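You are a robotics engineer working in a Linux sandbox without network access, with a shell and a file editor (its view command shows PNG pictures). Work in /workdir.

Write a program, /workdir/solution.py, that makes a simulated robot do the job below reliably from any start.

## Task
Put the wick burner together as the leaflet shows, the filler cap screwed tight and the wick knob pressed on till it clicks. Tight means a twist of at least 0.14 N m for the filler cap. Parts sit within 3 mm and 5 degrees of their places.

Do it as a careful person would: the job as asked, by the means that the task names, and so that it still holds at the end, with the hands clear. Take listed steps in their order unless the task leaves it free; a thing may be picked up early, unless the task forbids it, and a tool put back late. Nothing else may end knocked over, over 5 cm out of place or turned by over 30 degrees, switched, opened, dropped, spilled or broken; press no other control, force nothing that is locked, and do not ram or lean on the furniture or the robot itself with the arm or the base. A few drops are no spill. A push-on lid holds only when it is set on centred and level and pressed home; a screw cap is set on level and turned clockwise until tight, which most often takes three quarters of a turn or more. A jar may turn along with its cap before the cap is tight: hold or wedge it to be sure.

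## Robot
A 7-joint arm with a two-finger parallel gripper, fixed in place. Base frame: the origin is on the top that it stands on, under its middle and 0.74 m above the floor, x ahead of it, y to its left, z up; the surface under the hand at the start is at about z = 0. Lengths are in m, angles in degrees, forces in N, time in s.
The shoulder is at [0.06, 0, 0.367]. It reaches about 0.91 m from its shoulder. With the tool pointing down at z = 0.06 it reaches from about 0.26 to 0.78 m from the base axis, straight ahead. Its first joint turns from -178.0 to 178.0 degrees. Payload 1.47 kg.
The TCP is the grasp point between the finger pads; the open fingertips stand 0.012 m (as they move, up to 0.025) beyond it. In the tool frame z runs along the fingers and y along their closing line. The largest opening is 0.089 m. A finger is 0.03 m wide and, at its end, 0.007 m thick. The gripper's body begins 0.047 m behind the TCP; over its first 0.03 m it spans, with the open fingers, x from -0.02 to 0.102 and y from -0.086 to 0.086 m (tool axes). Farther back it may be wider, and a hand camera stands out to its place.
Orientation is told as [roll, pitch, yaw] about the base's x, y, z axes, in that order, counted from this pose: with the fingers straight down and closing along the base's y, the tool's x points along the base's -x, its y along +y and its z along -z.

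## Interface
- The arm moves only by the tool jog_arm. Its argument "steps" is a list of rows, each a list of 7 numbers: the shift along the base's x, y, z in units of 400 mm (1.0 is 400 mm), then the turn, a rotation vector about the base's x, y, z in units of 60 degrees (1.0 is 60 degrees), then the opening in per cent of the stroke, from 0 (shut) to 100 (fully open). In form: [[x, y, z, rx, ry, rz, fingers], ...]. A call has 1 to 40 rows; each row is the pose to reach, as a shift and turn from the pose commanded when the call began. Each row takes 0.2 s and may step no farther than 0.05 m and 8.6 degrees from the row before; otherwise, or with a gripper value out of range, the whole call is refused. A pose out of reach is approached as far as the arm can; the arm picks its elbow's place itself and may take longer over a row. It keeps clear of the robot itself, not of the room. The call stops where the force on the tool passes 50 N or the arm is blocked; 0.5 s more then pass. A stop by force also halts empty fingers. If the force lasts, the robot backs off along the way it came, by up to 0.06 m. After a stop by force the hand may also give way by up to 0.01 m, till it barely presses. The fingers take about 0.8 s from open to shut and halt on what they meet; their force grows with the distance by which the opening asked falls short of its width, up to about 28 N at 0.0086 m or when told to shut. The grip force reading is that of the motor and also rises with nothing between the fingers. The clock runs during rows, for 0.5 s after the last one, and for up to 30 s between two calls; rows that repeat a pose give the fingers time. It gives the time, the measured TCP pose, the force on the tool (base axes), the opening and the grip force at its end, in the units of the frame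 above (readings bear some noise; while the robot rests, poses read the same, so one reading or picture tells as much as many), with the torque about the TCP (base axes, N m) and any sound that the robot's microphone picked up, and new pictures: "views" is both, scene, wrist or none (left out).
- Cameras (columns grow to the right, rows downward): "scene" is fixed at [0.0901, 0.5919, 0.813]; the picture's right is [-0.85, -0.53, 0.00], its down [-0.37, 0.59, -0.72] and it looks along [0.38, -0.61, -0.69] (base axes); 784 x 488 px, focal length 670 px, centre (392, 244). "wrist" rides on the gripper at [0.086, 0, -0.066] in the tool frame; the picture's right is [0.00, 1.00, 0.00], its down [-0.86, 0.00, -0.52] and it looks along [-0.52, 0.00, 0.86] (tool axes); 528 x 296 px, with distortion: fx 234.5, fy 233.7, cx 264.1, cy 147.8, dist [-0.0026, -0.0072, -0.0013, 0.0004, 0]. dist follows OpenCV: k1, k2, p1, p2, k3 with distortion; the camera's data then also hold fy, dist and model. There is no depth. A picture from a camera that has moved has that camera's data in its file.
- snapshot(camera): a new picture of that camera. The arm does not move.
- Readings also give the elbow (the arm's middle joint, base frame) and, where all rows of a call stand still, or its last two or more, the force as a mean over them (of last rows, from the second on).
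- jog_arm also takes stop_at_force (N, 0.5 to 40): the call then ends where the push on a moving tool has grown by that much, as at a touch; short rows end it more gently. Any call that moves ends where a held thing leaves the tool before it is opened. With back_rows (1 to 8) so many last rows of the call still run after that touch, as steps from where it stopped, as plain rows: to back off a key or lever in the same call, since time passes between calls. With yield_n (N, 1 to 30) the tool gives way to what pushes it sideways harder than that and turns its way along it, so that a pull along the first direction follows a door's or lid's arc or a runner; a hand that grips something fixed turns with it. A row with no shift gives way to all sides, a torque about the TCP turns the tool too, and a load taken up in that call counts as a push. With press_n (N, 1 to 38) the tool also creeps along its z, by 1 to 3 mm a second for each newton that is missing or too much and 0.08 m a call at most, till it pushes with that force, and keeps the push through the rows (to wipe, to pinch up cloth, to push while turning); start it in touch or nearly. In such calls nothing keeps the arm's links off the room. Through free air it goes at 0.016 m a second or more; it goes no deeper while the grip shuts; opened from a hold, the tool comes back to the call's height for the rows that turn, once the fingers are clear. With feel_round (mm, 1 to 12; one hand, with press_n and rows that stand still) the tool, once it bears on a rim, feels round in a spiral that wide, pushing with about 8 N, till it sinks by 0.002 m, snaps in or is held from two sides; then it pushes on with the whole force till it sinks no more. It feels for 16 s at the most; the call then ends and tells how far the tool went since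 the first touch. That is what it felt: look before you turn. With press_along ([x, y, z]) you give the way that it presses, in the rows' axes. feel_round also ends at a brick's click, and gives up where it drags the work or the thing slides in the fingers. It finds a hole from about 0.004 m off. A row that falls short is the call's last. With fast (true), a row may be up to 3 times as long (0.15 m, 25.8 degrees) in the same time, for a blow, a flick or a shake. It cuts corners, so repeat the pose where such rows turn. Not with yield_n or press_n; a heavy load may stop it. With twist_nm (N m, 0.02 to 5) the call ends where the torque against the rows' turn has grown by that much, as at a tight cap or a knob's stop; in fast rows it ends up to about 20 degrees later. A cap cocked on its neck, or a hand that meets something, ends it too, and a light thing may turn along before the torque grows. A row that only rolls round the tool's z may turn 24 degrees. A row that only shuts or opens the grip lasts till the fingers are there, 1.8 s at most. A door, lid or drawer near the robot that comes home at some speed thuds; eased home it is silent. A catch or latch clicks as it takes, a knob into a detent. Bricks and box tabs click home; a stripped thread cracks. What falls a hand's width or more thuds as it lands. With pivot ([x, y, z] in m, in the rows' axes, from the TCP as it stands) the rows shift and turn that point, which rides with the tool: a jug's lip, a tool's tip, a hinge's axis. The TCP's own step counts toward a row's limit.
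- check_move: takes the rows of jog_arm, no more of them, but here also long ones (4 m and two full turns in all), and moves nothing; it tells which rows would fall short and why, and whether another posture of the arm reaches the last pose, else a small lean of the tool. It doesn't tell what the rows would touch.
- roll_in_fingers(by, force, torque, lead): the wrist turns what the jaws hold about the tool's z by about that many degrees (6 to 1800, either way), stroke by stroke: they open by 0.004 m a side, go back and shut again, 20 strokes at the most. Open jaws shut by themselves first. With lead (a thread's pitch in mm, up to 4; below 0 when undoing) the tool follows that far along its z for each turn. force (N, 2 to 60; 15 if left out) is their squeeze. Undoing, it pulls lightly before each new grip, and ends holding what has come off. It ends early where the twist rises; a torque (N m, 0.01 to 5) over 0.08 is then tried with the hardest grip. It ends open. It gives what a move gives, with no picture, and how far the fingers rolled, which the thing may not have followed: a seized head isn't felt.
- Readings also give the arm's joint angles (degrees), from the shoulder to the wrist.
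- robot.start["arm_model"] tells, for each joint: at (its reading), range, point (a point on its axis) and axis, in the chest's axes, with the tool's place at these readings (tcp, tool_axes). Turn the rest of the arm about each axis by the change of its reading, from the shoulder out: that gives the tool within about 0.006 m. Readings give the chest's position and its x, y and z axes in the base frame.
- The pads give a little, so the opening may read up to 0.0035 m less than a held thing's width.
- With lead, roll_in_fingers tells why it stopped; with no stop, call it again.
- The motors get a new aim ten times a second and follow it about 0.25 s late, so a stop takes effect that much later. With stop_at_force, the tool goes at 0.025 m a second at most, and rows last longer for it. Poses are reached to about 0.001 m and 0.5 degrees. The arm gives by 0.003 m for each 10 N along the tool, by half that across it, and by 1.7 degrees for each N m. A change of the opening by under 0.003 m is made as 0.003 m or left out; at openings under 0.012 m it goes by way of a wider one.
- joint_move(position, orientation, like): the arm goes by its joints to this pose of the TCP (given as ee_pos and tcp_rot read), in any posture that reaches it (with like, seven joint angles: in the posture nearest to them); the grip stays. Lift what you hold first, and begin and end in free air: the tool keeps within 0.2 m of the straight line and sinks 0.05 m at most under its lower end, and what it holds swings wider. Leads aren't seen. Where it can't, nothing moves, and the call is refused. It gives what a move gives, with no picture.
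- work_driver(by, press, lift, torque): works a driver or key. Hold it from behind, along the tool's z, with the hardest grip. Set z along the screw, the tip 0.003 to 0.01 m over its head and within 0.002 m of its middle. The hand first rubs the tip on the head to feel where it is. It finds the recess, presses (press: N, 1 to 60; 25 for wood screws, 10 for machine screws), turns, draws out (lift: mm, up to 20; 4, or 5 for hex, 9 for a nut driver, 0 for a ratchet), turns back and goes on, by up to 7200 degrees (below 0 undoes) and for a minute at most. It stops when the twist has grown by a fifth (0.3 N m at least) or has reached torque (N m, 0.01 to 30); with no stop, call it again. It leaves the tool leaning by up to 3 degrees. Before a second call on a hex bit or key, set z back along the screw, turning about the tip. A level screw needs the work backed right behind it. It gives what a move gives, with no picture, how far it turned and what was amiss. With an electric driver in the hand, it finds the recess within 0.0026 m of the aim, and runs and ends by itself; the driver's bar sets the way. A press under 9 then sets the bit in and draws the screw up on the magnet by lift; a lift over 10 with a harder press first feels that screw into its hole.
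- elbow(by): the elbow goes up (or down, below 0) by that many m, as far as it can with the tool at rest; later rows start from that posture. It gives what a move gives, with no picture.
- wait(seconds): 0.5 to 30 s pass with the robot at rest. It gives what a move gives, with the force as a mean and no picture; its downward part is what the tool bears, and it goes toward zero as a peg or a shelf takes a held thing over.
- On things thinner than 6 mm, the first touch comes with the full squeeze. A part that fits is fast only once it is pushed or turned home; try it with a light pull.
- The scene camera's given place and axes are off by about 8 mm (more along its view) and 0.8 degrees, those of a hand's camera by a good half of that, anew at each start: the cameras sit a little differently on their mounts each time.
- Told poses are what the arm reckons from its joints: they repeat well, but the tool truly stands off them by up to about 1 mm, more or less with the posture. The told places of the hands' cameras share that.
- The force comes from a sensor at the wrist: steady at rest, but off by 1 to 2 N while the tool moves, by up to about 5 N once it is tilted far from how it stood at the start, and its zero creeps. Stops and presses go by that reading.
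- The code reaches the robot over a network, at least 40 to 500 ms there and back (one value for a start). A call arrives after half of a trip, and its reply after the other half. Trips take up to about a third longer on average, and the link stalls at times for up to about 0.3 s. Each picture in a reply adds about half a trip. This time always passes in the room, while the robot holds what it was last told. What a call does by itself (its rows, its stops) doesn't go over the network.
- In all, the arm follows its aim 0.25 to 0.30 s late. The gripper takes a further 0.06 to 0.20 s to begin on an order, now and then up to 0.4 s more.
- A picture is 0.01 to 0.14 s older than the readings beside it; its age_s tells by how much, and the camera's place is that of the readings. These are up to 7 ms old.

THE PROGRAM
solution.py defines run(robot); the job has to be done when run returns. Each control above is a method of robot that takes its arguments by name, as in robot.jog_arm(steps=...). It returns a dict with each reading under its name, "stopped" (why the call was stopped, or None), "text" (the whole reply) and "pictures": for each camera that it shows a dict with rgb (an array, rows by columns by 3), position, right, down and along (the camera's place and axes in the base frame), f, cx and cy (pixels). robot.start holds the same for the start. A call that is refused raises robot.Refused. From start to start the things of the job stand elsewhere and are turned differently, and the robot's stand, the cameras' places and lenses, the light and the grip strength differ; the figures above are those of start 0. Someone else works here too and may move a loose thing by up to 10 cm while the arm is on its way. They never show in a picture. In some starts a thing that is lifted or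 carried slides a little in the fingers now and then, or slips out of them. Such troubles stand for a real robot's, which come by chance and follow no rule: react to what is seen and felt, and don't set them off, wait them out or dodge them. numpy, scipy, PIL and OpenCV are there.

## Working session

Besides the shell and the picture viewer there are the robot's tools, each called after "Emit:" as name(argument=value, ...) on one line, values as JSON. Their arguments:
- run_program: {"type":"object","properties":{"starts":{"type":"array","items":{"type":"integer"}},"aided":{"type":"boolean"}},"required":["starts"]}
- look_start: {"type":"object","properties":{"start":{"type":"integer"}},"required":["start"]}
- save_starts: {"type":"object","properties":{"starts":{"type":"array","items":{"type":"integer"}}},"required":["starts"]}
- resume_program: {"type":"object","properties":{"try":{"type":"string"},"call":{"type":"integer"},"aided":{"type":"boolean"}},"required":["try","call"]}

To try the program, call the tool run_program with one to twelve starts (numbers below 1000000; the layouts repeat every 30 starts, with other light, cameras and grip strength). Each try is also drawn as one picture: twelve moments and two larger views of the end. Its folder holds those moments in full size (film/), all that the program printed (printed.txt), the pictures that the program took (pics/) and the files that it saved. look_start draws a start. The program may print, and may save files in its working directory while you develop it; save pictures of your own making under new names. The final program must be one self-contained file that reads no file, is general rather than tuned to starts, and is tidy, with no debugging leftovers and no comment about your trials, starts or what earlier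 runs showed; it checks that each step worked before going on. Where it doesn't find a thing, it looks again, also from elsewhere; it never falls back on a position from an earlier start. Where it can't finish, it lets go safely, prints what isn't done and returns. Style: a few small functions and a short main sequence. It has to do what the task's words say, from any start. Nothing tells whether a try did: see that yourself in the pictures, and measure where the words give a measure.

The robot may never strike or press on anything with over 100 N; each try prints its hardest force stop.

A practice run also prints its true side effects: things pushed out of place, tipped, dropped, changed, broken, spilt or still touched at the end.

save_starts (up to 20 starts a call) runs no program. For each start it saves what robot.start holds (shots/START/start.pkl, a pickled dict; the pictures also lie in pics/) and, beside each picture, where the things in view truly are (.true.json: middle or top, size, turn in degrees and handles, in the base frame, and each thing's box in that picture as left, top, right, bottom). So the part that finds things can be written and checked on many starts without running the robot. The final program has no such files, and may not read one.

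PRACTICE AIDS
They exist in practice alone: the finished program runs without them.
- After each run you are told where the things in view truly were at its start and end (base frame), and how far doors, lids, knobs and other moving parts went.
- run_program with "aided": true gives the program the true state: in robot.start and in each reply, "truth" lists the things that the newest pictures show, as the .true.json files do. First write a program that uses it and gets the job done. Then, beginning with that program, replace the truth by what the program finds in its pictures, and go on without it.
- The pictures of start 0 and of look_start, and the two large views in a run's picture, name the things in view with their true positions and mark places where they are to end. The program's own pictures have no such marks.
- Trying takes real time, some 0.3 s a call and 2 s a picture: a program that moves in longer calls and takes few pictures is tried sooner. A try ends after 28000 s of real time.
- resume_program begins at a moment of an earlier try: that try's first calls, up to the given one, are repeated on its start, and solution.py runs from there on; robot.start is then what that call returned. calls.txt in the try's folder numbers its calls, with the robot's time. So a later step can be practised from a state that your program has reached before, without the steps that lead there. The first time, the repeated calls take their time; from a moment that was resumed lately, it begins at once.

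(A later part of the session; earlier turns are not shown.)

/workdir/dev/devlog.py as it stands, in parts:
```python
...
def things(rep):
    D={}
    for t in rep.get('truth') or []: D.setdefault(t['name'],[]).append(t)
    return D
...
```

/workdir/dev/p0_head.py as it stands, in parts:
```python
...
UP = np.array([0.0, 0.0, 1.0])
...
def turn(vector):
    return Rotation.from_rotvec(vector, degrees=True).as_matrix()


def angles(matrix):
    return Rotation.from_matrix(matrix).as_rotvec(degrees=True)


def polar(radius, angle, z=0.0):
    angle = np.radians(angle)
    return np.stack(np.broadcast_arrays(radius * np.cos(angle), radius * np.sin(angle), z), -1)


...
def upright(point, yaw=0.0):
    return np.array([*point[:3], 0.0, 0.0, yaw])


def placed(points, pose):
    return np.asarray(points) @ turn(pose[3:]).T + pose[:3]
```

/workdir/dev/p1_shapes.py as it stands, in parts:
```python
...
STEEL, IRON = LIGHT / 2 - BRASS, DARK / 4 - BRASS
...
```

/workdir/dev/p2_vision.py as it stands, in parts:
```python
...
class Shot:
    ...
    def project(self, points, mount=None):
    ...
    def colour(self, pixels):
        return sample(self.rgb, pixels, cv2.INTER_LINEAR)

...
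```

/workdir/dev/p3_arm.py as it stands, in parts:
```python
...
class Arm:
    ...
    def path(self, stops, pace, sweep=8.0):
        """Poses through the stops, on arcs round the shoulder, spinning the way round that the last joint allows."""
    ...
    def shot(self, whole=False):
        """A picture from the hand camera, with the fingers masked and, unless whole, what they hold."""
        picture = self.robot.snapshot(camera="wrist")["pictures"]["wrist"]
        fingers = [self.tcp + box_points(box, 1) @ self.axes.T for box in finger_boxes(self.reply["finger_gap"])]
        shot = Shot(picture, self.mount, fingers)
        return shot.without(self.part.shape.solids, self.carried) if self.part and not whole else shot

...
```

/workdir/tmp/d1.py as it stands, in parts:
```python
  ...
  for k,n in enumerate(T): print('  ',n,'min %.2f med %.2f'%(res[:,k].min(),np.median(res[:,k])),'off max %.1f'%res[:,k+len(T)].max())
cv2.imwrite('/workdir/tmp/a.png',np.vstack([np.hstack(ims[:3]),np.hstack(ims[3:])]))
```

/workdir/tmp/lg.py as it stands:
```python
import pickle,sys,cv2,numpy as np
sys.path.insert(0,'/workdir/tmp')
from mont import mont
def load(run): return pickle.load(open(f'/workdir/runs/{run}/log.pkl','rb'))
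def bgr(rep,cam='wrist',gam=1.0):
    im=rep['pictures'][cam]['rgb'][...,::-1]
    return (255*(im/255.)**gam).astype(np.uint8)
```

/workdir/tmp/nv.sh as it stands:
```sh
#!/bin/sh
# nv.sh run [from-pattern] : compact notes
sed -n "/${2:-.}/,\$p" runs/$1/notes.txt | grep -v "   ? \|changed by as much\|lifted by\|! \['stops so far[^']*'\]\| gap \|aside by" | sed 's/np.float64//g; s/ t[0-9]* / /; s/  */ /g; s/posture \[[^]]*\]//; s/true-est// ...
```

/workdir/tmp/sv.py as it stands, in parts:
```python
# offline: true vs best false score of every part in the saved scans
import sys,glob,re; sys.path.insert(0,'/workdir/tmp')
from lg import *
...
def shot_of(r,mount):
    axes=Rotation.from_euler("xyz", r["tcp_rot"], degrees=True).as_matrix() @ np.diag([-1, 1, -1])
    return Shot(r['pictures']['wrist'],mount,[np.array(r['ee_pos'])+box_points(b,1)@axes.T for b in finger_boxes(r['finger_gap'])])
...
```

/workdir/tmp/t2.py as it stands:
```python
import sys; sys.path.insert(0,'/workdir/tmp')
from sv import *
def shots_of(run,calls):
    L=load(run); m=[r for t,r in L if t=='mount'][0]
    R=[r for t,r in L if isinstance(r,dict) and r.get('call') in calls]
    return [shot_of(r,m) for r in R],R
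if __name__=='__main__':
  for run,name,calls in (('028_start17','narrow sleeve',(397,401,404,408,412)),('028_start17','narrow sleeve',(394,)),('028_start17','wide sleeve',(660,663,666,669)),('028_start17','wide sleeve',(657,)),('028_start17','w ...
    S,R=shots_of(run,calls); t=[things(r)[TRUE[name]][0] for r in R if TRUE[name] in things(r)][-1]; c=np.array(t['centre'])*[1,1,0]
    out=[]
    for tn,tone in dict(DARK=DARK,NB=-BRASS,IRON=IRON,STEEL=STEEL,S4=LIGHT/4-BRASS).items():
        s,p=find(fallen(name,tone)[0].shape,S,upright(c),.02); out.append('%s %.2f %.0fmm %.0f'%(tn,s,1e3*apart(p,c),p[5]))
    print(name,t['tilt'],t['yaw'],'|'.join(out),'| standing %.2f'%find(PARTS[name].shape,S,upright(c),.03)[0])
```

Emit:
run_program(starts=[120,121,122,123,124,125,126,127,128,129,130,131], aided=true)

```text
start 120: the program ran to its end; ended at 1140 s after 589 calls; force stops 0; side effects: none; picture: runs/030_start120/film.png
truly, at the start (base frame, m): stove tank middle [0.501, -0.11, 0.086], turned 171.0 degrees; stove wick middle [0.367, 0.105, 0.025], turned -174.0 degrees; stove wick middle [0.331, 0.101, 0.025], turned -174.0 degrees; stove wick middle [0.295, 0.097, 0.025], turned -174.0 degrees; stove wick middle [0.371, 0.069, 0.025], turned -174.0 degrees; stove wick middle [0.335, 0.065, 0.025], turned -174.0 degrees; stove wick middle [0.299, 0.061, 0.025], turned -174.0 degrees; narrow burner sleeve middle [0.647, 0.085, 0.036], turned -175.0 degrees; flame spreader middle [0.733, 0.088, 0.012], turned -157.0 degrees; wide burner sleeve middle [0.687, -0.095, 0.039], turned -179.0 degrees; wind shield middle [0.258, -0.111, 0.049], turned 175.0 degrees; pan support middle [0.851, -0.244, 0.013], turned 164.0 degrees; filler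 cap middle [0.822, 0.021, 0.009], turned -162.0 degrees; wick knob middle [0.205, 0.031, 0.011], turned -149.0 degrees; leaflet middle [0.359, -0.373, 0.133], turned 173.0 degrees; wick holder middle [0.333, 0.083, 0.011], turned -174.0 degrees
truly, at the end (base frame, m): stove tank middle [0.501, -0.11, 0.086], turned 171.0 degrees; stove wick middle [0.521, -0.084, 0.081], turned -53.0 degrees; stove wick middle [0.534, -0.115, 0.081], turned 177.0 degrees; stove wick middle [0.513, -0.141, 0.081], turned 154.0 degrees; stove wick middle [0.48, -0.136, 0.081], turned 116.0 degrees; narrow burner sleeve middle [0.501, -0.11, 0.094], turned 156.0 degrees; flame spreader middle [0.501, -0.11, 0.135], turned -177.0 degrees; wide burner sleeve middle [0.5, -0.11, 0.097], turned 152.0 degrees; wind shield middle [0.5, -0.11, 0.101], turned 173.0 degrees; pan support middle [0.499, -0.117, 0.173], turned 171.0 degrees; filler cap middle [0.42, -0.14, 0.062], turned 27.0 degrees; wick knob middle [0.515, -0.025, 0.069], turned -159.0 degrees; leaflet middle [0.359, -0.373, 0.133], turned 173.0 degrees; wick holder middle [0.333, 0.083, 0.011], turned -174.0 degrees

start 121: the program ran to its end; ended at 1078 s after 610 calls; force stops 0; side effects: none; picture: runs/030_start121/film.png
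truly, at the start (base frame, m): stove tank middle [0.513, -0.093, 0.086], turned 179.0 degrees; stove wick middle [0.327, 0.056, 0.025], turned -176.0 degrees; stove wick middle [0.291, 0.054, 0.025], turned -176.0 degrees; stove wick middle [0.256, 0.051, 0.025], turned -176.0 degrees; stove wick middle [0.33, 0.021, 0.025], turned -176.0 degrees; stove wick middle [0.294, 0.018, 0.025], turned -176.0 degrees; stove wick middle [0.258, 0.015, 0.025], turned -176.0 degrees; narrow burner sleeve middle [0.571, 0.087, 0.036], turned -163.0 degrees; flame spreader middle [0.705, 0.091, 0.012], turned -155.0 degrees; wide burner sleeve middle [0.681, -0.085, 0.039], turned -179.0 degrees; wind shield middle [0.285, -0.168, 0.049], turned 179.0 degrees; pan support middle [0.857, -0.179, 0.013], turned 151.0 degrees; filler cap middle [0.731, 0.002, 0.009], turned -176.0 degrees; wick knob middle [0.233, -0.064, 0.011], turned -158.0 degrees; wick holder middle [0.293, 0.036, 0.011], turned -176.0 degrees
truly, at the end (base frame, m): stove tank middle [0.512, -0.093, 0.086], turned 178.0 degrees; stove wick middle [0.479, -0.092, 0.081], turned 157.0 degrees; stove wick middle [0.495, -0.12, 0.081], turned -78.0 degrees; stove wick middle [0.528, -0.122, 0.081], turned -157.0 degrees; stove wick middle [0.545, -0.094, 0.081], turned 32.0 degrees; stove wick middle [0.529, -0.064, 0.081], turned 42.0 degrees; narrow burner sleeve middle [0.512, -0.092, 0.094], turned 175.0 degrees; flame spreader middle [0.513, -0.092, 0.135], turned -165.0 degrees; wide burner sleeve middle [0.512, -0.092, 0.097], turned 159.0 degrees; wind shield middle [0.513, -0.093, 0.101], turned 107.0 degrees; pan support middle [0.511, -0.099, 0.173], turned 178.0 degrees; filler cap middle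 [0.436, -0.133, 0.062], turned 158.0 degrees; wick knob middle [0.515, -0.007, 0.069], turned -78.0 degrees; leaflet middle [0.464, -0.418, 0.133], turned 179.0 degrees; wick holder middle [0.292, 0.036, 0.011], turned -175.0 degrees
flame spreader: the grip missed

start 122: the program ran to its end; ended at 1327 s after 700 calls; force stops 0; side effects: none; picture: runs/030_start122/film.png
truly, at the start (base frame, m): stove tank middle [0.494, -0.067, 0.086], turned -179.0 degrees; stove wick middle [0.332, 0.104, 0.025], turned -174.0 degrees; stove wick middle [0.296, 0.1, 0.025], turned -174.0 degrees; stove wick middle [0.26, 0.097, 0.025], turned -174.0 degrees; stove wick middle [0.335, 0.068, 0.025], turned -174.0 degrees; stove wick middle [0.3, 0.064, 0.025], turned -174.0 degrees; stove wick middle [0.264, 0.061, 0.025], turned -174.0 degrees; narrow burner sleeve middle [0.688, -0.011, 0.036], turned -160.0 degrees; flame spreader middle [0.745, 0.086, 0.012], turned -161.0 degrees; wide burner sleeve middle [0.669, -0.136, 0.039], turned 175.0 degrees; wind shield middle [0.305, -0.114, 0.049], turned -177.0 degrees; pan support middle [0.854, -0.159, 0.013], turned -152.0 degrees; filler cap middle [0.856, 0.023, 0.009], turned -178.0 degrees; wick knob middle [0.208, -0.084, 0.011], turned -171.0 degrees; leaflet middle [0.485, -0.395, 0.133], turned 170.0 degrees
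truly, at the end (base frame, m): stove tank middle [0.494, -0.067, 0.086], turned -179.0 degrees; stove wick middle [0.51, -0.039, 0.081], turned -154.0 degrees; stove wick middle [0.527, -0.067, 0.081], turned 87.0 degrees; stove wick middle [0.511, -0.096, 0.081], turned 175.0 degrees; stove wick middle [0.478, -0.097, 0.081], turned 124.0 degrees; stove wick middle [0.462, -0.068, 0.081], turned 165.0 degrees; stove wick middle [0.478, -0.039, 0.081], turned 164.0 degrees; narrow burner sleeve middle [0.688, -0.011, 0.036], turned -160.0 degrees; flame spreader middle [0.745, 0.086, 0.012], turned -161.0 degrees; wide burner sleeve middle [0.669, -0.136, 0.039], turned 175.0 degrees; wind shield middle [0.122, -0.385, 0.049], turned -148.0 degrees; pan support middle [0.854, -0.159, 0.013], turned -152.0 degrees; filler cap middle [0.42, -0.111, 0.062], turned 86.0 degrees; wick knob middle [0.6, 0.054, 0.012], turned 165.0 degrees; wick holder middle [0.298, 0.082, 0.011], turned -174.0 degrees
filler cap: the grip missed
wick knob: the wick knob has slipped away
wick knob: it is out of reach
wick knob: it is out of reach
wick knob: it is out of reach
wick knob: it is out of reach
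wick knob: it is out of reach
wick knob: the wick knob has slipped away
wick knob: it does not meet its seat
Not done: wick knob, narrow sleeve, wide sleeve, flame spreader, wind shield, pan support (the wick knob could not be fitted)

start 123: the program ran to its end; ended at 996 s after 585 calls; force stops 0; side effects: none; picture: runs/030_start123/film.png
truly, at the start (base frame, m): stove tank middle [0.5, -0.033, 0.086], turned 170.0 degrees; stove wick middle [0.331, 0.045, 0.025], turned 173.0 degrees; stove wick middle [0.295, 0.049, 0.025], turned 173.0 degrees; stove wick middle [0.259, 0.054, 0.025], turned 173.0 degrees; stove wick middle [0.326, 0.009, 0.025], turned 173.0 degrees; stove wick middle [0.29, 0.014, 0.025], turned 173.0 degrees; stove wick middle [0.255, 0.018, 0.025], turned 173.0 degrees; narrow burner sleeve middle [0.665, 0.089, 0.036], turned -177.0 degrees; flame spreader middle [0.757, 0.093, 0.012], turned -167.0 degrees; wide burner sleeve middle [0.702, -0.126, 0.039], turned 167.0 degrees; wind shield middle [0.275, -0.198, 0.049], turned -143.0 degrees; pan support middle [0.863, -0.169, 0.013], turned -173.0 degrees; filler cap middle [0.773, -0.034, 0.009], turned -161.0 degrees; wick knob middle [0.197, 0.072, 0.011], turned -144.0 degrees; wick holder middle [0.293, 0.031, 0.011], turned 173.0 degrees
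truly, at the end (base frame, m): stove tank middle [0.499, -0.032, 0.086], turned 169.0 degrees; stove wick middle [0.521, -0.007, 0.081], turned -168.0 degrees; stove wick middle [0.532, -0.038, 0.081], turned 23.0 degrees; stove wick middle [0.51, -0.063, 0.081], turned 152.0 degrees; stove wick middle [0.489, 0.0, 0.081], turned 151.0 degrees; narrow burner sleeve middle [0.499, -0.032, 0.094], turned 170.0 degrees; flame spreader middle [0.499, -0.032, 0.135], turned -177.0 degrees; wide burner sleeve middle [0.5, -0.032, 0.097], turned 176.0 degrees; wind shield middle [0.499, -0.031, 0.101], turned 147.0 degrees; pan support middle [0.498, -0.038, 0.173], turned 169.0 degrees; wick knob middle [0.515, 0.053, 0.069], turned -46.0 degrees; wick holder middle [0.293, 0.031, 0.011], turned 173.0 degrees

start 124: the program ran to its end; ended at 1091 s after 637 calls; force stops 0; side effects: none; picture: runs/030_start124/film.png
truly, at the start (base frame, m): stove tank middle [0.505, -0.038, 0.086], turned 180.0 degrees; stove wick middle [0.349, 0.008, 0.025], turned 173.0 degrees; stove wick middle [0.314, 0.013, 0.025], turned 173.0 degrees; stove wick middle [0.278, 0.017, 0.025], turned 173.0 degrees; stove wick middle [0.345, -0.027, 0.025], turned 173.0 degrees; stove wick middle [0.309, -0.023, 0.025], turned 173.0 degrees; stove wick middle [0.274, -0.019, 0.025], turned 173.0 degrees; narrow burner sleeve middle [0.683, 0.031, 0.036], turned 154.0 degrees; flame spreader middle [0.782, 0.087, 0.012], turned -145.0 degrees; wide burner sleeve middle [0.685, -0.114, 0.039], turned -175.0 degrees; wind shield middle [0.297, -0.169, 0.049], turned 176.0 degrees; pan support middle [0.867, -0.173, 0.013], turned -143.0 degrees; filler cap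 middle [0.803, 0.002, 0.009], turned -144.0 degrees; wick knob middle [0.197, 0.038, 0.011], turned 175.0 degrees; leaflet middle [0.339, -0.357, 0.133], turned -177.0 degrees; wick holder middle [0.312, -0.005, 0.011], turned 173.0 degrees
truly, at the end (base frame, m): stove tank middle [0.505, -0.037, 0.086], turned 179.0 degrees; stove wick middle [0.521, -0.009, 0.081], turned -174.0 degrees; stove wick middle [0.538, -0.037, 0.081], turned 23.0 degrees; stove wick middle [0.521, -0.066, 0.081], turned -178.0 degrees; stove wick middle [0.489, -0.065, 0.081], turned 134.0 degrees; narrow burner sleeve middle [0.506, -0.037, 0.094], turned 154.0 degrees; flame spreader middle [0.506, -0.036, 0.135], turned -165.0 degrees; wide burner sleeve middle [0.505, -0.036, 0.097], turned -166.0 degrees; wind shield middle [0.506, -0.036, 0.101], turned -65.0 degrees; pan support middle [0.504, -0.038, 0.185], turned -178.0 degrees; filler cap middle [0.43, -0.079, 0.062], turned 61.0 degrees; wick knob middle [0.506, 0.049, 0.069], turned 132.0 degrees; wick holder middle [0.312, -0.005, 0.011], turned 173.0 degrees; leaflet middle [0.339, -0.357, 0.133], turned -177.0 degrees
wick knob: the grip missed
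wick knob: the fingers do not get round it
pan support: it does not meet its seat
pan support: the hand cannot get there
pan support: the hand cannot get there
pan support: the hand cannot get there
pan support: the hand cannot get there
pan support: the hand cannot get there
pan support: the hand cannot get there
pan support: the hand cannot get there
Not done: pan support (the pan support could not be fitted)

start 125: the program ran to its end; ended at 1091 s after 668 calls; force stops 0; side effects: none; picture: runs/030_start125/film.png
truly, at the start (base frame, m): stove tank middle [0.506, -0.112, 0.086], turned -172.0 degrees; stove wick middle [0.312, 0.037, 0.025], turned -162.0 degrees; stove wick middle [0.278, 0.026, 0.025], turned -162.0 degrees; stove wick middle [0.244, 0.015, 0.025], turned -162.0 degrees; stove wick middle [0.323, 0.002, 0.025], turned -162.0 degrees; stove wick middle [0.289, -0.009, 0.025], turned -162.0 degrees; stove wick middle [0.255, -0.019, 0.025], turned -162.0 degrees; narrow burner sleeve middle [0.578, 0.081, 0.036], turned 140.0 degrees; flame spreader middle [0.742, 0.038, 0.012], turned -180.0 degrees; wide burner sleeve middle [0.716, -0.166, 0.039], turned 178.0 degrees; wind shield middle [0.272, -0.199, 0.049], turned -176.0 degrees; pan support middle [0.877, -0.135, 0.013], turned -178.0 degrees; filler cap middle [0.81, 0.07, 0.009], turned -173.0 degrees; wick knob middle [0.155, -0.123, 0.011], turned 169.0 degrees; wick holder middle [0.283, 0.009, 0.011], turned -162.0 degrees
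truly, at the end (base frame, m): stove tank middle [0.507, -0.112, 0.086], turned -172.0 degrees; stove wick middle [0.519, -0.082, 0.081], turned 51.0 degrees; stove wick middle [0.54, -0.108, 0.081], turned 117.0 degrees; stove wick middle [0.527, -0.139, 0.081], turned -160.0 degrees; stove wick middle [0.487, -0.087, 0.081], turned -175.0 degrees; narrow burner sleeve middle [0.507, -0.113, 0.094], turned 122.0 degrees; flame spreader middle [0.508, -0.113, 0.135], turned 160.0 degrees; wide burner sleeve middle [0.508, -0.113, 0.097], turned 179.0 degrees; wind shield middle [0.508, -0.113, 0.101], turned 125.0 degrees; pan support middle [0.508, -0.119, 0.173], turned -172.0 degrees; wick knob middle [0.495, -0.027, 0.069], turned 101.0 degrees; wick holder middle [0.283, 0.008, 0.011], turned -162.0 degrees
wick knob: the fingers do not get round it
wick knob: the fingers do not get round it

start 126: the program ran to its end; ended at 1678 s after 845 calls; force stops 1, the hardest at 50 N; side effects: none; picture: runs/030_start126/film.png
truly, at the start (base frame, m): stove tank middle [0.287, -0.402, 0.086], turned 135.0 degrees; stove wick middle [0.259, -0.197, 0.025], turned 133.0 degrees; stove wick middle [0.234, -0.171, 0.025], turned 133.0 degrees; stove wick middle [0.209, -0.145, 0.025], turned 133.0 degrees; stove wick middle [0.233, -0.222, 0.025], turned 133.0 degrees; stove wick middle [0.208, -0.196, 0.025], turned 133.0 degrees; stove wick middle [0.183, -0.17, 0.025], turned 133.0 degrees; narrow burner sleeve middle [0.497, -0.372, 0.036], turned 168.0 degrees; flame spreader middle [0.515, -0.565, 0.012], turned 136.0 degrees; wide burner sleeve middle [0.382, -0.56, 0.039], turned 129.0 degrees; wind shield middle [0.131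, -0.283, 0.049], turned 123.0 degrees; pan support middle [0.448, -0.738, 0.013], turned 124.0 degrees; filler cap middle [0.606, -0.618, 0.009], turned 102.0 degrees; wick knob middle [0.101, -0.157, 0.011], turned 146.0 degrees; wick holder middle [0.221, -0.183, 0.011], turned 133.0 degrees
truly, at the end (base frame, m): stove tank middle [0.287, -0.401, 0.086], turned 134.0 degrees; stove wick middle [0.319, -0.392, 0.081], turned 166.0 degrees; stove wick middle [0.31, -0.424, 0.081], turned -33.0 degrees; stove wick middle [0.278, -0.432, 0.081], turned 140.0 degrees; stove wick middle [0.296, -0.369, 0.081], turned 118.0 degrees; narrow burner sleeve middle [0.287, -0.401, 0.094], turned 158.0 degrees; flame spreader middle [0.288, -0.4, 0.135], turned 107.0 degrees; wide burner sleeve middle [0.286, -0.401, 0.097], turned 124.0 degrees; wind shield middle [0.288, -0.401, 0.101], turned -147.0 degrees; pan support middle [0.283, -0.406, 0.173], turned 134.0 degrees; wick knob middle [0.348, -0.341, 0.069], turned 49.0 degrees; wick holder middle [0.221, -0.183, 0.011], turned 133.0 degrees; leaflet middle [0.031, -0.51, 0.133], turned 140.0 degrees
wick 1: the fingers do not get round it
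wick 2: the fingers do not get round it
filler cap: it is out of reach
filler cap: it is out of reach
filler cap: it is out of reach
filler cap: it is out of reach
filler cap: it is out of reach
filler cap: it is out of reach
flame spreader: the flame spreader has slipped away
flame spreader: the flame spreader has slipped away
pan support: stopped in row 1: the force on the tool passed its limit at 50 N (the readings are from after the stop); the commanded pose is now the measured one

start 127: the program ran to its end; ended at 1377 s after 705 calls; force stops 0; side effects: none; picture: runs/030_start127/film.png
truly, at the start (base frame, m): stove tank middle [0.507, -0.041, 0.086], turned -172.0 degrees; stove wick middle [0.33, 0.038, 0.025], turned -170.0 degrees; stove wick middle [0.294, 0.032, 0.025], turned -170.0 degrees; stove wick middle [0.259, 0.026, 0.025], turned -170.0 degrees; stove wick middle [0.336, 0.002, 0.025], turned -170.0 degrees; stove wick middle [0.3, -0.004, 0.025], turned -170.0 degrees; stove wick middle [0.265, -0.01, 0.025], turned -170.0 degrees; narrow burner sleeve middle [0.701, 0.009, 0.036], turned -175.0 degrees; flame spreader middle [0.708, 0.084, 0.012], turned -175.0 degrees; wide burner sleeve middle [0.697, -0.1, 0.039], turned -173.0 degrees; wind shield middle [0.286, -0.158, 0.049], turned -173.0 degrees; pan support middle [0.864, -0.231, 0.013], turned -165.0 degrees; filler cap middle [0.841, -0.091, 0.009], turned -141.0 degrees; wick knob middle [0.179, -0.107, 0.011], turned 158.0 degrees; leaflet middle [0.362, -0.375, 0.133], turned 173.0 degrees; wick holder middle [0.297, 0.014, 0.011], turned -170.0 degrees
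truly, at the end (base frame, m): stove tank middle [0.506, -0.04, 0.086], turned -173.0 degrees; stove wick middle [0.519, -0.01, 0.081], turned -159.0 degrees; stove wick middle [0.539, -0.036, 0.081], turned 36.0 degrees; stove wick middle [0.525, -0.067, 0.081], turned -174.0 degrees; stove wick middle [0.493, -0.07, 0.081], turned 129.0 degrees; stove wick middle [0.473, -0.044, 0.081], turned 162.0 degrees; narrow burner sleeve middle [0.507, -0.04, 0.094], turned -177.0 degrees; flame spreader middle [0.507, -0.041, 0.135], turned 171.0 degrees; wide burner sleeve middle [0.507, -0.04, 0.097], turned 175.0 degrees; wind shield middle [0.506, -0.041, 0.101], turned 125.0 degrees; pan support middle [0.506, -0.047, 0.173], turned -173.0 degrees; filler cap middle [0.437, -0.092, 0.062], turned 126.0 degrees; wick knob middle [0.496, 0.045, 0.069], turned 171.0 degrees; wick holder middle [0.297, 0.014, 0.011], turned -170.0 degrees; leaflet middle [0.362, -0.375, 0.133], turned 173.0 degrees
pan support: it is out of reach
pan support: it is out of reach
pan support: it is out of reach
pan support: it is out of reach
pan support: it is out of reach
pan support: it is out of reach

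start 128: the program ran to its end; ended at 1180 s after 654 calls; force stops 0; side effects: none; picture: runs/030_start128/film.png
truly, at the start (base frame, m): stove tank middle [0.51, -0.084, 0.086], turned 179.0 degrees; stove wick middle [0.336, -0.004, 0.025], turned 148.0 degrees; stove wick middle [0.306, 0.016, 0.025], turned 148.0 degrees; stove wick middle [0.276, 0.035, 0.025], turned 148.0 degrees; stove wick middle [0.317, -0.034, 0.025], turned 148.0 degrees; stove wick middle [0.287, -0.015, 0.025], turned 148.0 degrees; stove wick middle [0.256, 0.005, 0.025], turned 148.0 degrees; narrow burner sleeve middle [0.67, 0.063, 0.036], turned 171.0 degrees; flame spreader middle [0.751, 0.065, 0.012], turned 168.0 degrees; wide burner sleeve middle [0.684, -0.089, 0.039], turned 179.0 degrees; wind shield middle [0.303, -0.154, 0.049], turned 179.0 degrees; pan support middle [0.836, -0.211, 0.013], turned 172.0 degrees; filler cap middle [0.848, 0.068, 0.009], turned 161.0 degrees; wick knob middle [0.151, -0.092, 0.011], turned 170.0 degrees; wick holder middle [0.296, 0.0, 0.011], turned 148.0 degrees
truly, at the end (base frame, m): stove tank middle [0.51, -0.084, 0.086], turned 179.0 degrees; stove wick middle [0.495, -0.055, 0.081], turned 177.0 degrees; stove wick middle [0.526, -0.113, 0.081], turned 48.0 degrees; stove wick middle [0.543, -0.085, 0.081], turned 7.0 degrees; stove wick middle [0.528, -0.056, 0.081], turned -5.0 degrees; narrow burner sleeve middle [0.51, -0.084, 0.094], turned 153.0 degrees; flame spreader middle [0.511, -0.084, 0.135], turned 148.0 degrees; wide burner sleeve middle [0.511, -0.084, 0.097], turned 158.0 degrees; wind shield middle [0.511, -0.084, 0.101], turned 109.0 degrees; pan support middle [0.51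, -0.09, 0.173], turned 178.0 degrees; wick knob middle [0.512, 0.002, 0.069], turned 48.0 degrees; wick holder middle [0.296, 0.0, 0.011], turned 148.0 degrees
wick knob: the grip missed
wick knob: it is not where it was

start 129: the program ran to its end; ended at 1107 s after 584 calls; force stops 0; side effects: none; picture: runs/030_start129/film.png
truly, at the start (base frame, m): stove tank middle [0.496, -0.108, 0.086], turned 174.0 degrees; stove wick middle [0.339, 0.014, 0.025], turned 174.0 degrees; stove wick middle [0.303, 0.017, 0.025], turned 174.0 degrees; stove wick middle [0.267, 0.021, 0.025], turned 174.0 degrees; stove wick middle [0.335, -0.022, 0.025], turned 174.0 degrees; stove wick middle [0.299, -0.019, 0.025], turned 174.0 degrees; stove wick middle [0.263, -0.015, 0.025], turned 174.0 degrees; narrow burner sleeve middle [0.546, 0.075, 0.036], turned -148.0 degrees; flame spreader middle [0.644, 0.1, 0.012], turned -174.0 degrees; wide burner sleeve middle [0.678, -0.098, 0.039], turned 177.0 degrees; wind shield middle [0.267, -0.157, 0.049], turned 170.0 degrees; pan support middle [0.837, -0.227, 0.013], turned 171.0 degrees; filler cap middle [0.755, 0.113, 0.009], turned -175.0 degrees; wick knob middle [0.153, -0.032, 0.011], turned -176.0 degrees; leaflet middle [0.361, -0.38, 0.133], turned 173.0 degrees; wick holder middle [0.301, -0.001, 0.011], turned 174.0 degrees
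truly, at the end (base frame, m): stove tank middle [0.496, -0.108, 0.086], turned 173.0 degrees; stove wick middle [0.516, -0.082, 0.081], turned -152.0 degrees; stove wick middle [0.528, -0.112, 0.081], turned 12.0 degrees; stove wick middle [0.509, -0.139, 0.081], turned 159.0 degrees; stove wick middle [0.476, -0.135, 0.081], turned 117.0 degrees; stove wick middle [0.462, -0.104, 0.081], turned 161.0 degrees; stove wick middle [0.483, -0.078, 0.081], turned 146.0 degrees; narrow burner sleeve middle [0.562, -0.406, 0.027], turned 115.0 degrees; flame spreader middle [0.644, 0.1, 0.012], turned -174.0 degrees; wide burner sleeve middle [0.678, -0.098, 0.039], turned 177.0 degrees; wind shield middle [0.637, -0.256, 0.049], turned -174.0 degrees; pan support middle [0.837, -0.227, 0.013], turned 171.0 degrees; filler cap middle [0.417, -0.142, 0.062], turned -167.0 degrees; wick knob middle [0.506, -0.023, 0.069], turned -177.0 degrees; wick holder middle [0.301, -0.001, 0.011], turned 174.0 degrees; leaflet middle [0.361, -0.38, 0.133], turned 173.0 degrees
narrow sleeve: it does not meet its seat
narrow sleeve: the narrow sleeve has slipped away
narrow sleeve: it is out of reach
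narrow sleeve: it is out of reach
narrow sleeve: it is out of reach
narrow sleeve: it is not where it was
narrow sleeve: it is out of reach
narrow sleeve: it is out of reach
Not done: narrow sleeve, wide sleeve, flame spreader, wind shield, pan support (the narrow sleeve could not be fitted)

start 130: the program ran to its end; ended at 1420 s after 688 calls; force stops 0; side effects: none; picture: runs/030_start130/film.png
truly, at the start (base frame, m): stove tank middle [0.493, -0.059, 0.086], turned 175.0 degrees; stove wick middle [0.31, 0.078, 0.025], turned -157.0 degrees; stove wick middle [0.277, 0.063, 0.025], turned -157.0 degrees; stove wick middle [0.244, 0.049, 0.025], turned -157.0 degrees; stove wick middle [0.325, 0.045, 0.025], turned -157.0 degrees; stove wick middle [0.292, 0.03, 0.025], turned -157.0 degrees; stove wick middle [0.259, 0.016, 0.025], turned -157.0 degrees; narrow burner sleeve middle [0.67, 0.086, 0.036], turned 170.0 degrees; flame spreader middle [0.771, 0.009, 0.012], turned 154.0 degrees; wide burner sleeve middle [0.679, -0.109, 0.039], turned 168.0 degrees; wind shield middle [0.295, -0.157, 0.049], turned -173.0 degrees; pan support middle [0.862, -0.163, 0.013], turned -178.0 degrees; filler cap middle [0.889, 0.027, 0.009], turned -179.0 degrees; wick knob middle [0.157, -0.081, 0.011], turned 177.0 degrees; wick holder middle [0.285, 0.047, 0.011], turned -157.0 degrees
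truly, at the end (base frame, m): stove tank middle [0.491, -0.06, 0.086], turned 175.0 degrees; stove wick middle [0.51, -0.034, 0.081], turned -128.0 degrees; stove wick middle [0.524, -0.063, 0.081], turned 42.0 degrees; stove wick middle [0.505, -0.091, 0.081], turned 179.0 degrees; stove wick middle [0.473, -0.087, 0.081], turned 140.0 degrees; stove wick middle [0.459, -0.058, 0.081], turned -180.0 degrees; stove wick middle [0.478, -0.031, 0.081], turned 179.0 degrees; narrow burner sleeve middle [0.67, 0.086, 0.036], turned 170.0 degrees; flame spreader middle [0.771, 0.009, 0.012], turned 154.0 degrees; wide burner sleeve middle [0.707, -0.316, 0.039], turned 161.0 degrees; wind shield middle [0.295, -0.157, 0.049], turned -173.0 degrees; pan support middle [0.862, -0.163, 0.013], turned -178.0 degrees; filler cap middle [0.413, -0.097, 0.062], turned 68.0 degrees; wick knob middle [0.603, -0.102, 0.012], turned 102.0 degrees; leaflet middle [0.344, -0.352, 0.133], turned 178.0 degrees; wick holder middle [0.285, 0.046, 0.011], turned -156.0 degrees
wick knob: the wick knob has slipped away
wick knob: the wick knob is not to be seen
wick knob: the wick knob is not to be seen
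wick knob: it is out of reach
wick knob: it is out of reach
wick knob: it is out of reach
wick knob: it is out of reach
wick knob: it is out of reach
Not done: wick knob, narrow sleeve, wide sleeve, flame spreader, wind shield, pan support (the wick knob could not be fitted)

start 131: the program ran to its end; ended at 1190 s after 645 calls; force stops 0; side effects: none; picture: runs/030_start131/film.png
truly, at the start (base frame, m): stove tank middle [0.507, -0.087, 0.086], turned 178.0 degrees; stove wick middle [0.345, 0.074, 0.025], turned 175.0 degrees; stove wick middle [0.31, 0.077, 0.025], turned 175.0 degrees; stove wick middle [0.274, 0.081, 0.025], turned 175.0 degrees; stove wick middle [0.342, 0.038, 0.025], turned 175.0 degrees; stove wick middle [0.306, 0.042, 0.025], turned 175.0 degrees; stove wick middle [0.27, 0.045, 0.025], turned 175.0 degrees; narrow burner sleeve middle [0.567, 0.072, 0.036], turned -157.0 degrees; flame spreader middle [0.767, 0.054, 0.012], turned 169.0 degrees; wide burner sleeve middle [0.686, -0.152, 0.039], turned 175.0 degrees; wind shield middle [0.298, -0.197, 0.049], turned 178.0 degrees; pan support middle [0.884, -0.139, 0.013], turned -168.0 degrees; filler cap middle [0.845, 0.104, 0.009], turned 179.0 degrees; wick knob middle [0.266, -0.048, 0.011], turned -149.0 degrees; leaflet middle [0.37, -0.406, 0.133], turned 173.0 degrees; wick holder middle [0.308, 0.06, 0.011], turned 175.0 degrees
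truly, at the end (base frame, m): stove tank middle [0.507, -0.088, 0.086], turned 178.0 degrees; stove wick middle [0.525, -0.06, 0.081], turned -157.0 degrees; stove wick middle [0.54, -0.089, 0.081], turned -177.0 degrees; stove wick middle [0.523, -0.117, 0.081], turned 157.0 degrees; stove wick middle [0.492, -0.059, 0.081], turned 153.0 degrees; narrow burner sleeve middle [0.507, -0.088, 0.094], turned -176.0 degrees; flame spreader middle [0.508, -0.088, 0.135], turned 152.0 degrees; wide burner sleeve middle [0.508, -0.088, 0.097], turned -171.0 degrees; wind shield middle [0.508, -0.087, 0.101], turned -33.0 degrees; pan support middle [0.507, -0.094, 0.173], turned 178.0 degrees; filler cap middle [0.431, -0.128, 0.062], turned -133.0 degrees; wick knob middle [0.51, -0.002, 0.069], turned -138.0 degrees; wick holder middle [0.307, 0.059, 0.011], turned 175.0 degrees
pan support: it is out of reach
pan support: it is out of reach
```

```bash
cd /workdir && tmp/nv.sh 030_start122 "===== wick knob" 135 | grep -v "tank \|foot above" | head -90
```

```text
#395 ===== wick knob
#399 chose #0 of 25 twist -29 lean -15 room 20.0  [-57. -25. -11. 150. 3. 68. 30.]
#400 wick knob above 0.58 [ 0.208 -0.084 0. ]  [ 0.4 -0.4 0. ] tilt 0 yaw -171.0 [ 0. 0. 90.9] 
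#402 chose #0 of 34 twist -11 lean 0 room 20.0  [-33. -21. 4. 143. 2. 58. 9.]
#403 wind shield above 0.82 [ 0.305 -0.115 0. ]  [-0. 0.7 0. ] tilt 0 yaw -177.0 [ 0. 0. 90.9] 
#405 chose #0 of 374 twist -85 lean 0 room 20.0  [-45. -13. 22. 156. 8. 36. 79.]
#406 wind shield look 0.81 [ 0.305 -0.114 0. ]  [ 0.4 -0.2 0. ] tilt 0 yaw -177.0 [ 0. 0. 90.9] 
#415 chose #0 of 250 twist -8 lean 0 room 18.8  [-55. -1. -18. 144. -0. 36. 8.]
#415 aside at [ 0.1218 -0.3851 0. 0. 0. 120. ]
#425 chose #0 of 33 twist -6 lean 0 room 20.0  [-23. -45. -8. 158. -7. 66. 12.]
#426 wick knob above 0.64 [ 0.208 -0.084 0. ]  [0.2 0.2 0. ] tilt 0 yaw -171.0 [ 0. 0. 90.9] 
#428 chose #0 of 95 twist 0 lean -22 room 18.2  [-17. -4. -13. 163. -1. 43. 1.]
#429 wick knob look 0.49 [ 0.207 -0.084 0. ]  [ 0.7 -0.3 0. ] tilt 0 yaw -171.0 [ 0. 0. 90.9] 
#438 chose #0 of 93 twist 4 lean -22 room 19.8  [-19. 54. -9. 70. 5. 78. -7.]
#438 aside at [ 0.5499 -0.2272 0. 0. 0. 100. ]
#448 chose #0 of 23 twist -12 lean 0 room 20.0  [-18. 32. -12. 79. 7. 70. 9.]
#449 wick knob above 0.66 [ 0.552 -0.228 0. ]  [0.7 0.4 0. ] tilt 0 yaw -158.0 [ 0. 0. 100.] 
#451 chose #0 of 149 twist -45 lean 0 room 18.4  [-12. 33. -13. 111. 12. 37. 37.]
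#452 wick knob look 0.44 [ 0.553 -0.228 0. ]  [0. 0.3 0. ] tilt 0 yaw -158.0 [ 0. 0. 100.] 
#460 chose #0 of 10 twist -11 lean 0 room 20.0  [-11. 3. -17. 114. 1. 63. 10.]
#463 ! ['heard: thud', 'stopped in row 5: the held thing left the tool; the commanded pose is now the measured one']
#463 TROUBLE wick knob the wick knob has slipped away
#464 wick knob trouble [ 0.553 -0.228 0. ]  [215. -59.7 -3. ] tilt 51 yaw -42.0 [ 0. 0. 100.] 
#468 chose #0 of 33 twist 10 lean 0 room 20.0  [ -9. 18. -11. 100. 4. 63. -13.]
#469 wick knob above 0.15 [ 0.471 -0.302 0. ]  [359.7 2.6 -2. ] tilt 78 yaw -82.0 [ 0. 0. 167.5] 
#471 chose #0 of 33 twist 63 lean 0 room 20.0  [ -9. 8. -3. 112. 1. 60. -64.]
#472 wick knob above 0.17 [ 0.628 -0.134 0. ]  [ 203. -165.3 -2. ] tilt 78 yaw -82.0 [ 0. 0. 95.5] 
#483 wick knob scan 0.51 [ 0.832 -0.302 0. ]  [-0.9 2.9 -2. ] tilt 78 yaw -82.0 [ 0. 0. 91.3] 
#488 chose #0 of 5 twist -125 lean -15 room 20.0  [-23. 51. -19. 56. 29. 68. 115.]
#489 wick knob above 0.65 [ 0.831 -0.299 0. ]  [ 0.2 0.3 -2. ] tilt 78 yaw -82.0 [ 0. 0. 91.3] 
#492 chose #1 of 6 twist -125 lean -15 room 20.0  [-23. 50. -19. 58. 30. 67. 114.]
#493 examined 1 [(0.65), (0.59)] [(0.0), (0.11), (-0.04), (-0.04)]
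#493 wick knob examined standing [ 0.831 -0.299 0. ]  [-0.3 -0.1 -2. ] tilt 78 yaw -82.0 [ 0. 0. 91.3] 
#502 TROUBLE wick knob it is out of reach
#503 wick knob trouble [ 0.831 -0.299 0. ]  [-0.3 -0.1 -2. ] tilt 78 yaw -82.0 [ 0. 0. 91.3] 
#509 chose #0 of 6 twist 118 lean -15 room 20.0  [ -10. 56. 5. 46. -18. 72. -114.]
#510 wick knob above 0.59 [ 0.831 -0.302 0. ]  [-0.3 3.3 -2. ] tilt 78 yaw -82.0 [ 0. 0. 91.3] 
#519 TROUBLE wick knob it is out of reach
#520 wick knob trouble [ 0.831 -0.302 0. ]  [-0.3 3.3 -2. ] tilt 78 yaw -82.0 [ 0. 0. 91.3] 
#526 chose #0 of 5 twist 118 lean -15 room 20.0  [ -11. 56. 5. 46. -18. 72. -114.]
#527 wick knob above 0.59 [ 0.831 -0.3 0. ]  [ 0.4 1.4 -2. ] tilt 78 yaw -82.0 [ 0. 0. 91.3] 
#536 TROUBLE wick knob it is out of reach
#537 wick knob trouble [ 0.831 -0.3 0. ]  [ 0.4 1.4 -2. ] tilt 78 yaw -82.0 [ 0. 0. 91.3] 
#543 chose #0 of 6 twist -125 lean -15 room 20.0  [-23. 50. -20. 58. 29. 67. 114.]
#544 wick knob above 0.65 [ 0.831 -0.299 0. ]  [-0.1 0.4 -2. ] tilt 78 yaw -82.0 [ 0. 0. 91.3] 
#553 TROUBLE wick knob it is out of reach
#554 wick knob trouble [ 0.831 -0.299 0. ]  [-0.1 0.4 -2. ] tilt 78 yaw -82.0 [ 0. 0. 91.3] 
#560 chose #0 of 6 twist 118 lean -15 room 20.0  [ -10. 56. 5. 46. -18. 72. -114.]
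#561 wick knob above 0.59 [ 0.832 -0.302 0. ]  [-0.6 3.4 -2. ] tilt 78 yaw -82.0 [ 0. 0. 91.3] 
#570 TROUBLE wick knob it is out of reach
#571 wick knob trouble [ 0.832 -0.302 0. ]  [-0.6 3.4 -2. ] tilt 78 yaw -82.0 [ 0. 0. 91.3] 
#577 chose #0 of 5 twist 17 lean 30 room 20.0  [-22. 40. -3. 77. 16. 36. -25.]
#578 wick knob above 0.65 [ 0.83 -0.3 0. ]  [ 0.8 1.4 -2. ] tilt 78 yaw -82.0 [ 0. 0. 91.3] 
#580 chose #0 of 9 twist 3 lean 35 room 18.0  [-20. 60. -1. 77. 15. 9. -15.]
#581 wick knob look 0.47 [ 0.83 -0.299 0. ]  [ 1.3 0.4 -2. ] tilt 78 yaw -82.0 [ 0. 0. 91.3] 
#590 chose #0 of 43 twist 20 lean 35 room 10.9  [-62. 42. 43. 125. 46. -18. -75.]
#590 aside at [ 0.631 -0.2662 0. 0. 0. 100. ]
#601 chose #0 of 21 twist -67 lean 0 room 20.0  [-23. 42. -15. 64. 10. 76. 62.]
#602 wick knob above 0.59 [ 0.63 -0.267 0. ]  [ 1.1 0.7 -2. ] tilt 78 yaw -85.0 [ 0. 0. 100.] 
#605 chose #0 of 146 twist 55 lean 0 room 18.4  [-30. 46. 6. 86. -6. 47. -52.]
#606 wick knob look 0.48 [ 0.631 -0.267 0. ]  [-0. 0.7 -2. ] tilt 78 yaw -85.0 [ 0. 0. 100.] 
#614 chose #0 of 10 twist 58 lean 0 room 20.0  [-18. 26. 14. 83. -6. 71. -54.]
#617 chose #0 of 26 twist 78 lean -0 room 13.0  [-16. 6. 19. 135. -3. 39. -76.]
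#618 wick knob hover by grip [0.493 0.018 0.16 ]  [-0.3 -0.4 -2.9] tilt 79 yaw -34.0 [ 0.4 -0.1 150.9] 
#620 wick knob close by grip [0.492 0.018 0.115]  [-0.1 -0. -3. ] tilt 79 yaw -34.0 [ -0.2 -0.3 150.9] 
#624 ! ['the tool went since the first touch: [-0.0027, 0.0021, -0.0037]']
#624 after feeling 6.6
#632 chose #0 of 26 twist -2 lean 0 room 10.0  [-22. 15. 24. 137. -12. 30. 11.]
#634 knob top -4.6
#634 TROUBLE wick knob the wick knob has slipped away
#635 wick knob trouble [0.492 0.018 0.059]  [-89.1 78.8 -61. ] tilt 78 yaw -72.0 [ 0. 0. 150.9] 
#641 chose #0 of 33 twist -9 lean 0 room 20.0  [ -5. 10. 6. 110. -1. 60. 10.]
#642 wick knob above 0.63 [0.402 0.098 0. ]  [ 1.1 -0.9 -2. ] tilt 78 yaw -72.0 [ 0. 0. 150.9] 
#645 chose #0 of 2 twist -133 lean -19 room 20.0  [ 9. 14. 12. 151. 97. 7. 52.]
#649 chose #0 of 2 twist -52 lean -19 room 20.0  [ 7. 18. 1. 141. 29. 34. 32.]
#653 chose #0 of 3 twist -4 lean -19 room 20.0  [ 15. 22. 0. 133. 2. 44. 2.]
#656 chose #0 of 3 twist 12 lean -19 room 20.0  [ 16. 22. 2. 133. -7. 44. -7.]
#660 chose #0 of 3 twist 61 lean -19 room 20.0  [ 20. 17. 3. 143. -36. 32. -35.]
#661 examined 5 [(0.44), (0.3)] [(-0.13), (-0.03), (0.18), (0.18)]
#661 wick knob examined standing [0.402 0.097 0. ]  [ 0.6 0.3 -2. ] tilt 78 yaw -72.0 [ 0. 0. 150.9] 
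#664 chose #0 of 221 twist 145 lean 0 room 14.6  [ 35. 8. -18. 152. 7. 20. -150.]
#665 wick knob look 0.52 [0.401 0.097 0. ]  [ 2. 0.3 -2. ] tilt 78 yaw -72.0 [ 0. 0. 150.9] 
#675 chose #1 of 10 twist 80 lean 0 room 20.0  [ 18. 22. -20. 90. 8. 69. -85.]
#679 chose #0 of 26 twist -81 lean -0 room 13.0  [ 26. 6. -24. 135. 4. 39. 78.]
#680 wick knob hover by grip [0.493 0.018 0.16 ]  [-0.4 1.8 -2.8] tilt 78 yaw 49.0 [ 0. 0.2 -88.7] 
#682 wick knob close by grip [0.492 0.019 0.115]  [-0.2 1.4 -2.9] tilt 79 yaw 49.0 [ -0.2 -0.1 -89.2] 
#686 ! ['the tool went since the first touch: [-0.0115, 0.0075, -0.0158]', 'stopped in row 3: it sank and bears again, or is held from 
#686 after feeling -5.2
#687 wick knob seated by grip [0.481 0.027 0.054]  [-0.4 2.3 -2.8] tilt 105 yaw 51.0 [ 0.5 -0.1 -90.5] 
#687 TROUBLE wick knob it does not meet its seat
```

```bash
cd /workdir && cat > tmp/zoom.py <<'E'
# zoom.py run "truth name" half calls : zoomed crops round a thing
import sys; sys.path.insert(0,'/workdir/tmp')
from sv import *
ims=[]
for a in sys.argv[3:]:
    run,cs=a.split(':'); L=load(run); m=[r for t,r in L if t=='mount'][0]; h=int(sys.argv[2])
    for c in cs.split(','):
        t,r=min([(t,r) for t,r in L if isinstance(r,dict) and 'call' in r],key=lambda e:abs(e[1]['call']-int(c)))
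        T=things(r).get(sys.argv[1])
        if not T: continue
        px=shot_of(r,m).project(np.array(T[0]['centre']))
        im=cv2.getRectSubPix(np.ascontiguousarray(bgr(r,gam=.6)),(2*h,2*h),tuple(map(float,px)))
        im=cv2.resize(im,(260,260),interpolation=cv2.INTER_CUBIC); cv2.putText(im,'#%d t%d y%d'%(r['call'],T[0]['tilt'],T[0]['yaw']),(3,12),0,.45,(0,255,255),1); ims.append(im)
n=min(6,len(ims))
while len(ims)%n: ims.append(ims[0]*0)
cv2.imwrite('/workdir/tmp/a.png',np.vstack([np.hstack(ims[k:k+n]) for k in range(0,len(ims),n)]))
E
python tmp/zoom.py "wick knob" 36 030_start122:646,650,654,657,661,665,618,620,680,682,429,452; python - <<'E'
import sys; sys.path.insert(0,'/workdir/tmp')
from sv import *
L=load('030_start122')
for t,r in L:
    if isinstance(r,dict) and r.get('call') in (452,646): print(things(r)['wick knob'])
E
```

```text
[{'name': 'wick knob', 'centre': [0.553, -0.228, 0.011], 'size': [0.026, 0.026, 0.021], 'yaw': -158.0, 'tilt': 0, 'foot_top_z': [0.0, 0.021]}]
[{'name': 'wick knob', 'centre': [0.403, 0.097, 0.012], 'size': [0.026, 0.026, 0.021], 'yaw': -72.0, 'tilt': 78, 'foot_top_z': [-0.002, 0.027]}]
```

View /workdir/tmp/a.png

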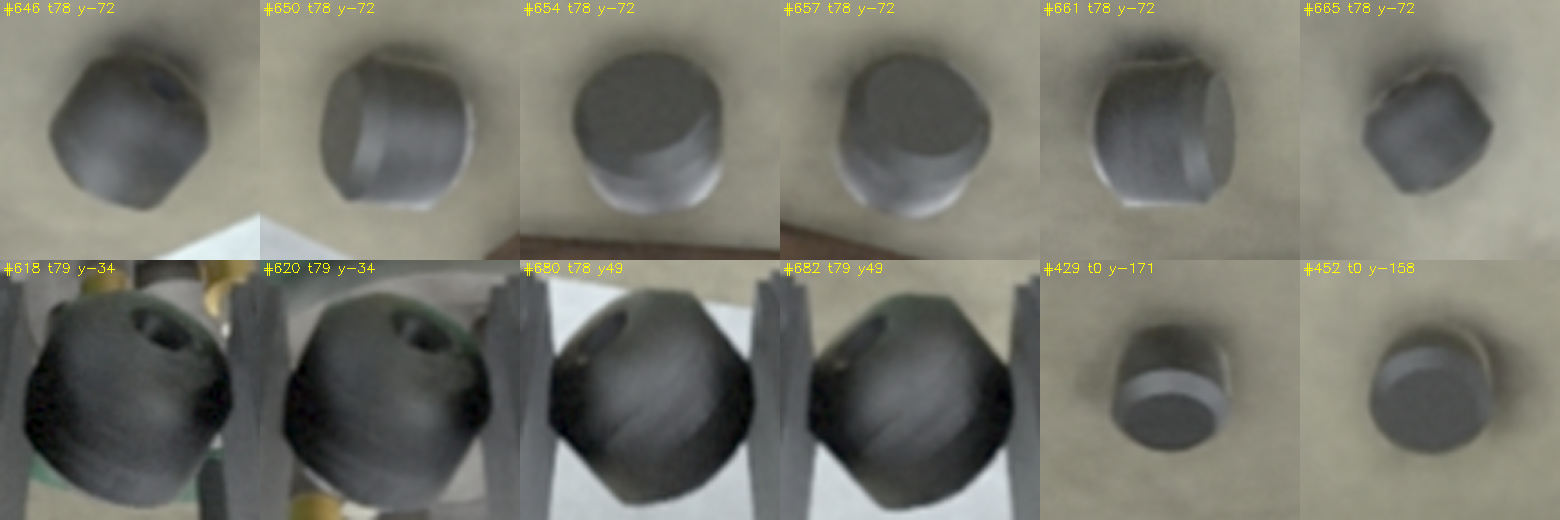

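```bash
cd /workdir && cat > tmp/kf.py <<'E'
import sys; sys.path.insert(0,'/workdir/tmp')
from t2 import *
from scipy.optimize import minimize
def hullpts(shot,prof,pose):
    P=np.vstack([polar(r,np.arange(0,360,6),z) for r,z in prof]); px=shot.project(placed(P,pose))
    h=cv2.convexHull(px.astype(np.float32))[:,0].astype(float); h=np.vstack([h,h[:1]])
    d=np.r_[0,np.cumsum(np.linalg.norm(np.diff(h,axis=0),axis=1))]; s=(np.arange(120)+.5)/120*d[-1]
    f=lambda s:np.stack([np.interp(s%d[-1],d,h[:,k]) for k in (0,1)],1)
    p=f(s); t=f(s+.3)-f(s-.3); n=t[:,::-1]*[1,-1]; n/=np.linalg.norm(n,axis=1,keepdims=True); n*=np.sign(((p-p.mean(0))*n).sum(1,keepdims=True))
    return p,n
def score(shot,prof,pose,dxy,w=.8):
    p,n=hullpts(shot,prof,pose); p=(p+dxy)[None]
    st=np.log((shot.colour(p-w*n)+8)/(shot.colour(p+w*n)+8))
    return (st*IRON).sum(-1).mean()
S1,R=shots_of('030_start122',(646,650,654,657,661,665)); S2,R2=shots_of('030_start122',(429,452))
print(len(S1),len(S2))
def prof(x): return [(x[0]*1e-3,0),(x[1]*1e-3,x[2]*1e-3),(x[3]*1e-3,x[4]*1e-3),(x[5]*1e-3,.021)]
def lie(a,c,tilt=78):
    A=turn(a*UP)@turn([-tilt,0,0]); return np.r_[np.array(c)-A@[0,0,.0105],angles(A)]
c=[.4028,.0972,.0123]
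x=np.array([9.5,12.5,8,12.8,18,10.5]); 
a=max(range(0,360,10),key=lambda a:sum(max(score(s,prof(x),lie(a,c),np.array([i,j]),1.2) for i in(-1,0,1) for j in (-1,0,1)) for s in S1)); print(a)
D=np.zeros((8,2)); poses=lambda a:[lie(a,c)]*6+[upright([*things(r)['wick knob'][0]['centre'][:2],0]) for r in R2]
for it in range(5):
    for k,(s,p) in enumerate(zip(S1+S2,poses(a))):
        D[k]=minimize(lambda d:-score(s,prof(x),p,d),D[k],method='Powell',options=dict(xtol=.05,ftol=1e-3),bounds=[(-3,3)]*2).x
    r=minimize(lambda v:-sum(score(s,prof(v[:6]),p,d) for s,p,d in zip(S1+S2,poses(v[6]*5),D)),np.r_[x,a/5],method='Nelder-Mead',options=dict(maxfev=500,initial_simplex=np.r_[x,a/5]+np.vstack([np.zeros(7),np.eye(7)*.8])))
    x,a=r.x[:6],r.x[6]*5; print(x.round(1),round(a),round(-r.fun/8,3))
print(D.round(1))
ims=[]
for s,p,d in zip(S1+S2,poses(a),D):
    pts,_=hullpts(s,prof(x),p); pts+=d; m=pts.mean(0)
    im=cv2.getRectSubPix((255*(s.rgb[...,::-1]/255)**.6).astype(np.uint8),(56,56),tuple(map(float,m))); im=cv2.resize(im,(336,336),interpolation=cv2.INTER_CUBIC)
    for q in pts[::2]: cv2.circle(im,tuple(np.int32((q-m+28)*6)),1,(0,0,255),-1)
    ims.append(im)
cv2.imwrite('tmp/a.png',np.vstack([np.hstack(ims[:4]),np.hstack(ims[4:])]))
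E
python tmp/kf.py
```

```text
6 2
290
[ 9.1 12.1  8.6 12.4 18.3 10.3] 289 0.094
[ 6.8 11.3  4.5 12.6 18.  10. ] 288 0.098
[ 6.  11.2  3.8 12.5 17.8  9.9] 287 0.105
[ 5.8 11.3  3.8 12.5 17.8  9.8] 287 0.105
[ 5.7 11.3  3.7 12.5 17.7  9.6] 287 0.106
[[ 0.4 -0.5]
 [ 2.2  0.7]
 [ 0.8  0.8]
 [ 0.2  1.8]
 [-1.8  1.3]
 [-1.7  0.1]
 [ 0.  -0.7]
 [ 0.1 -0.5]]
```

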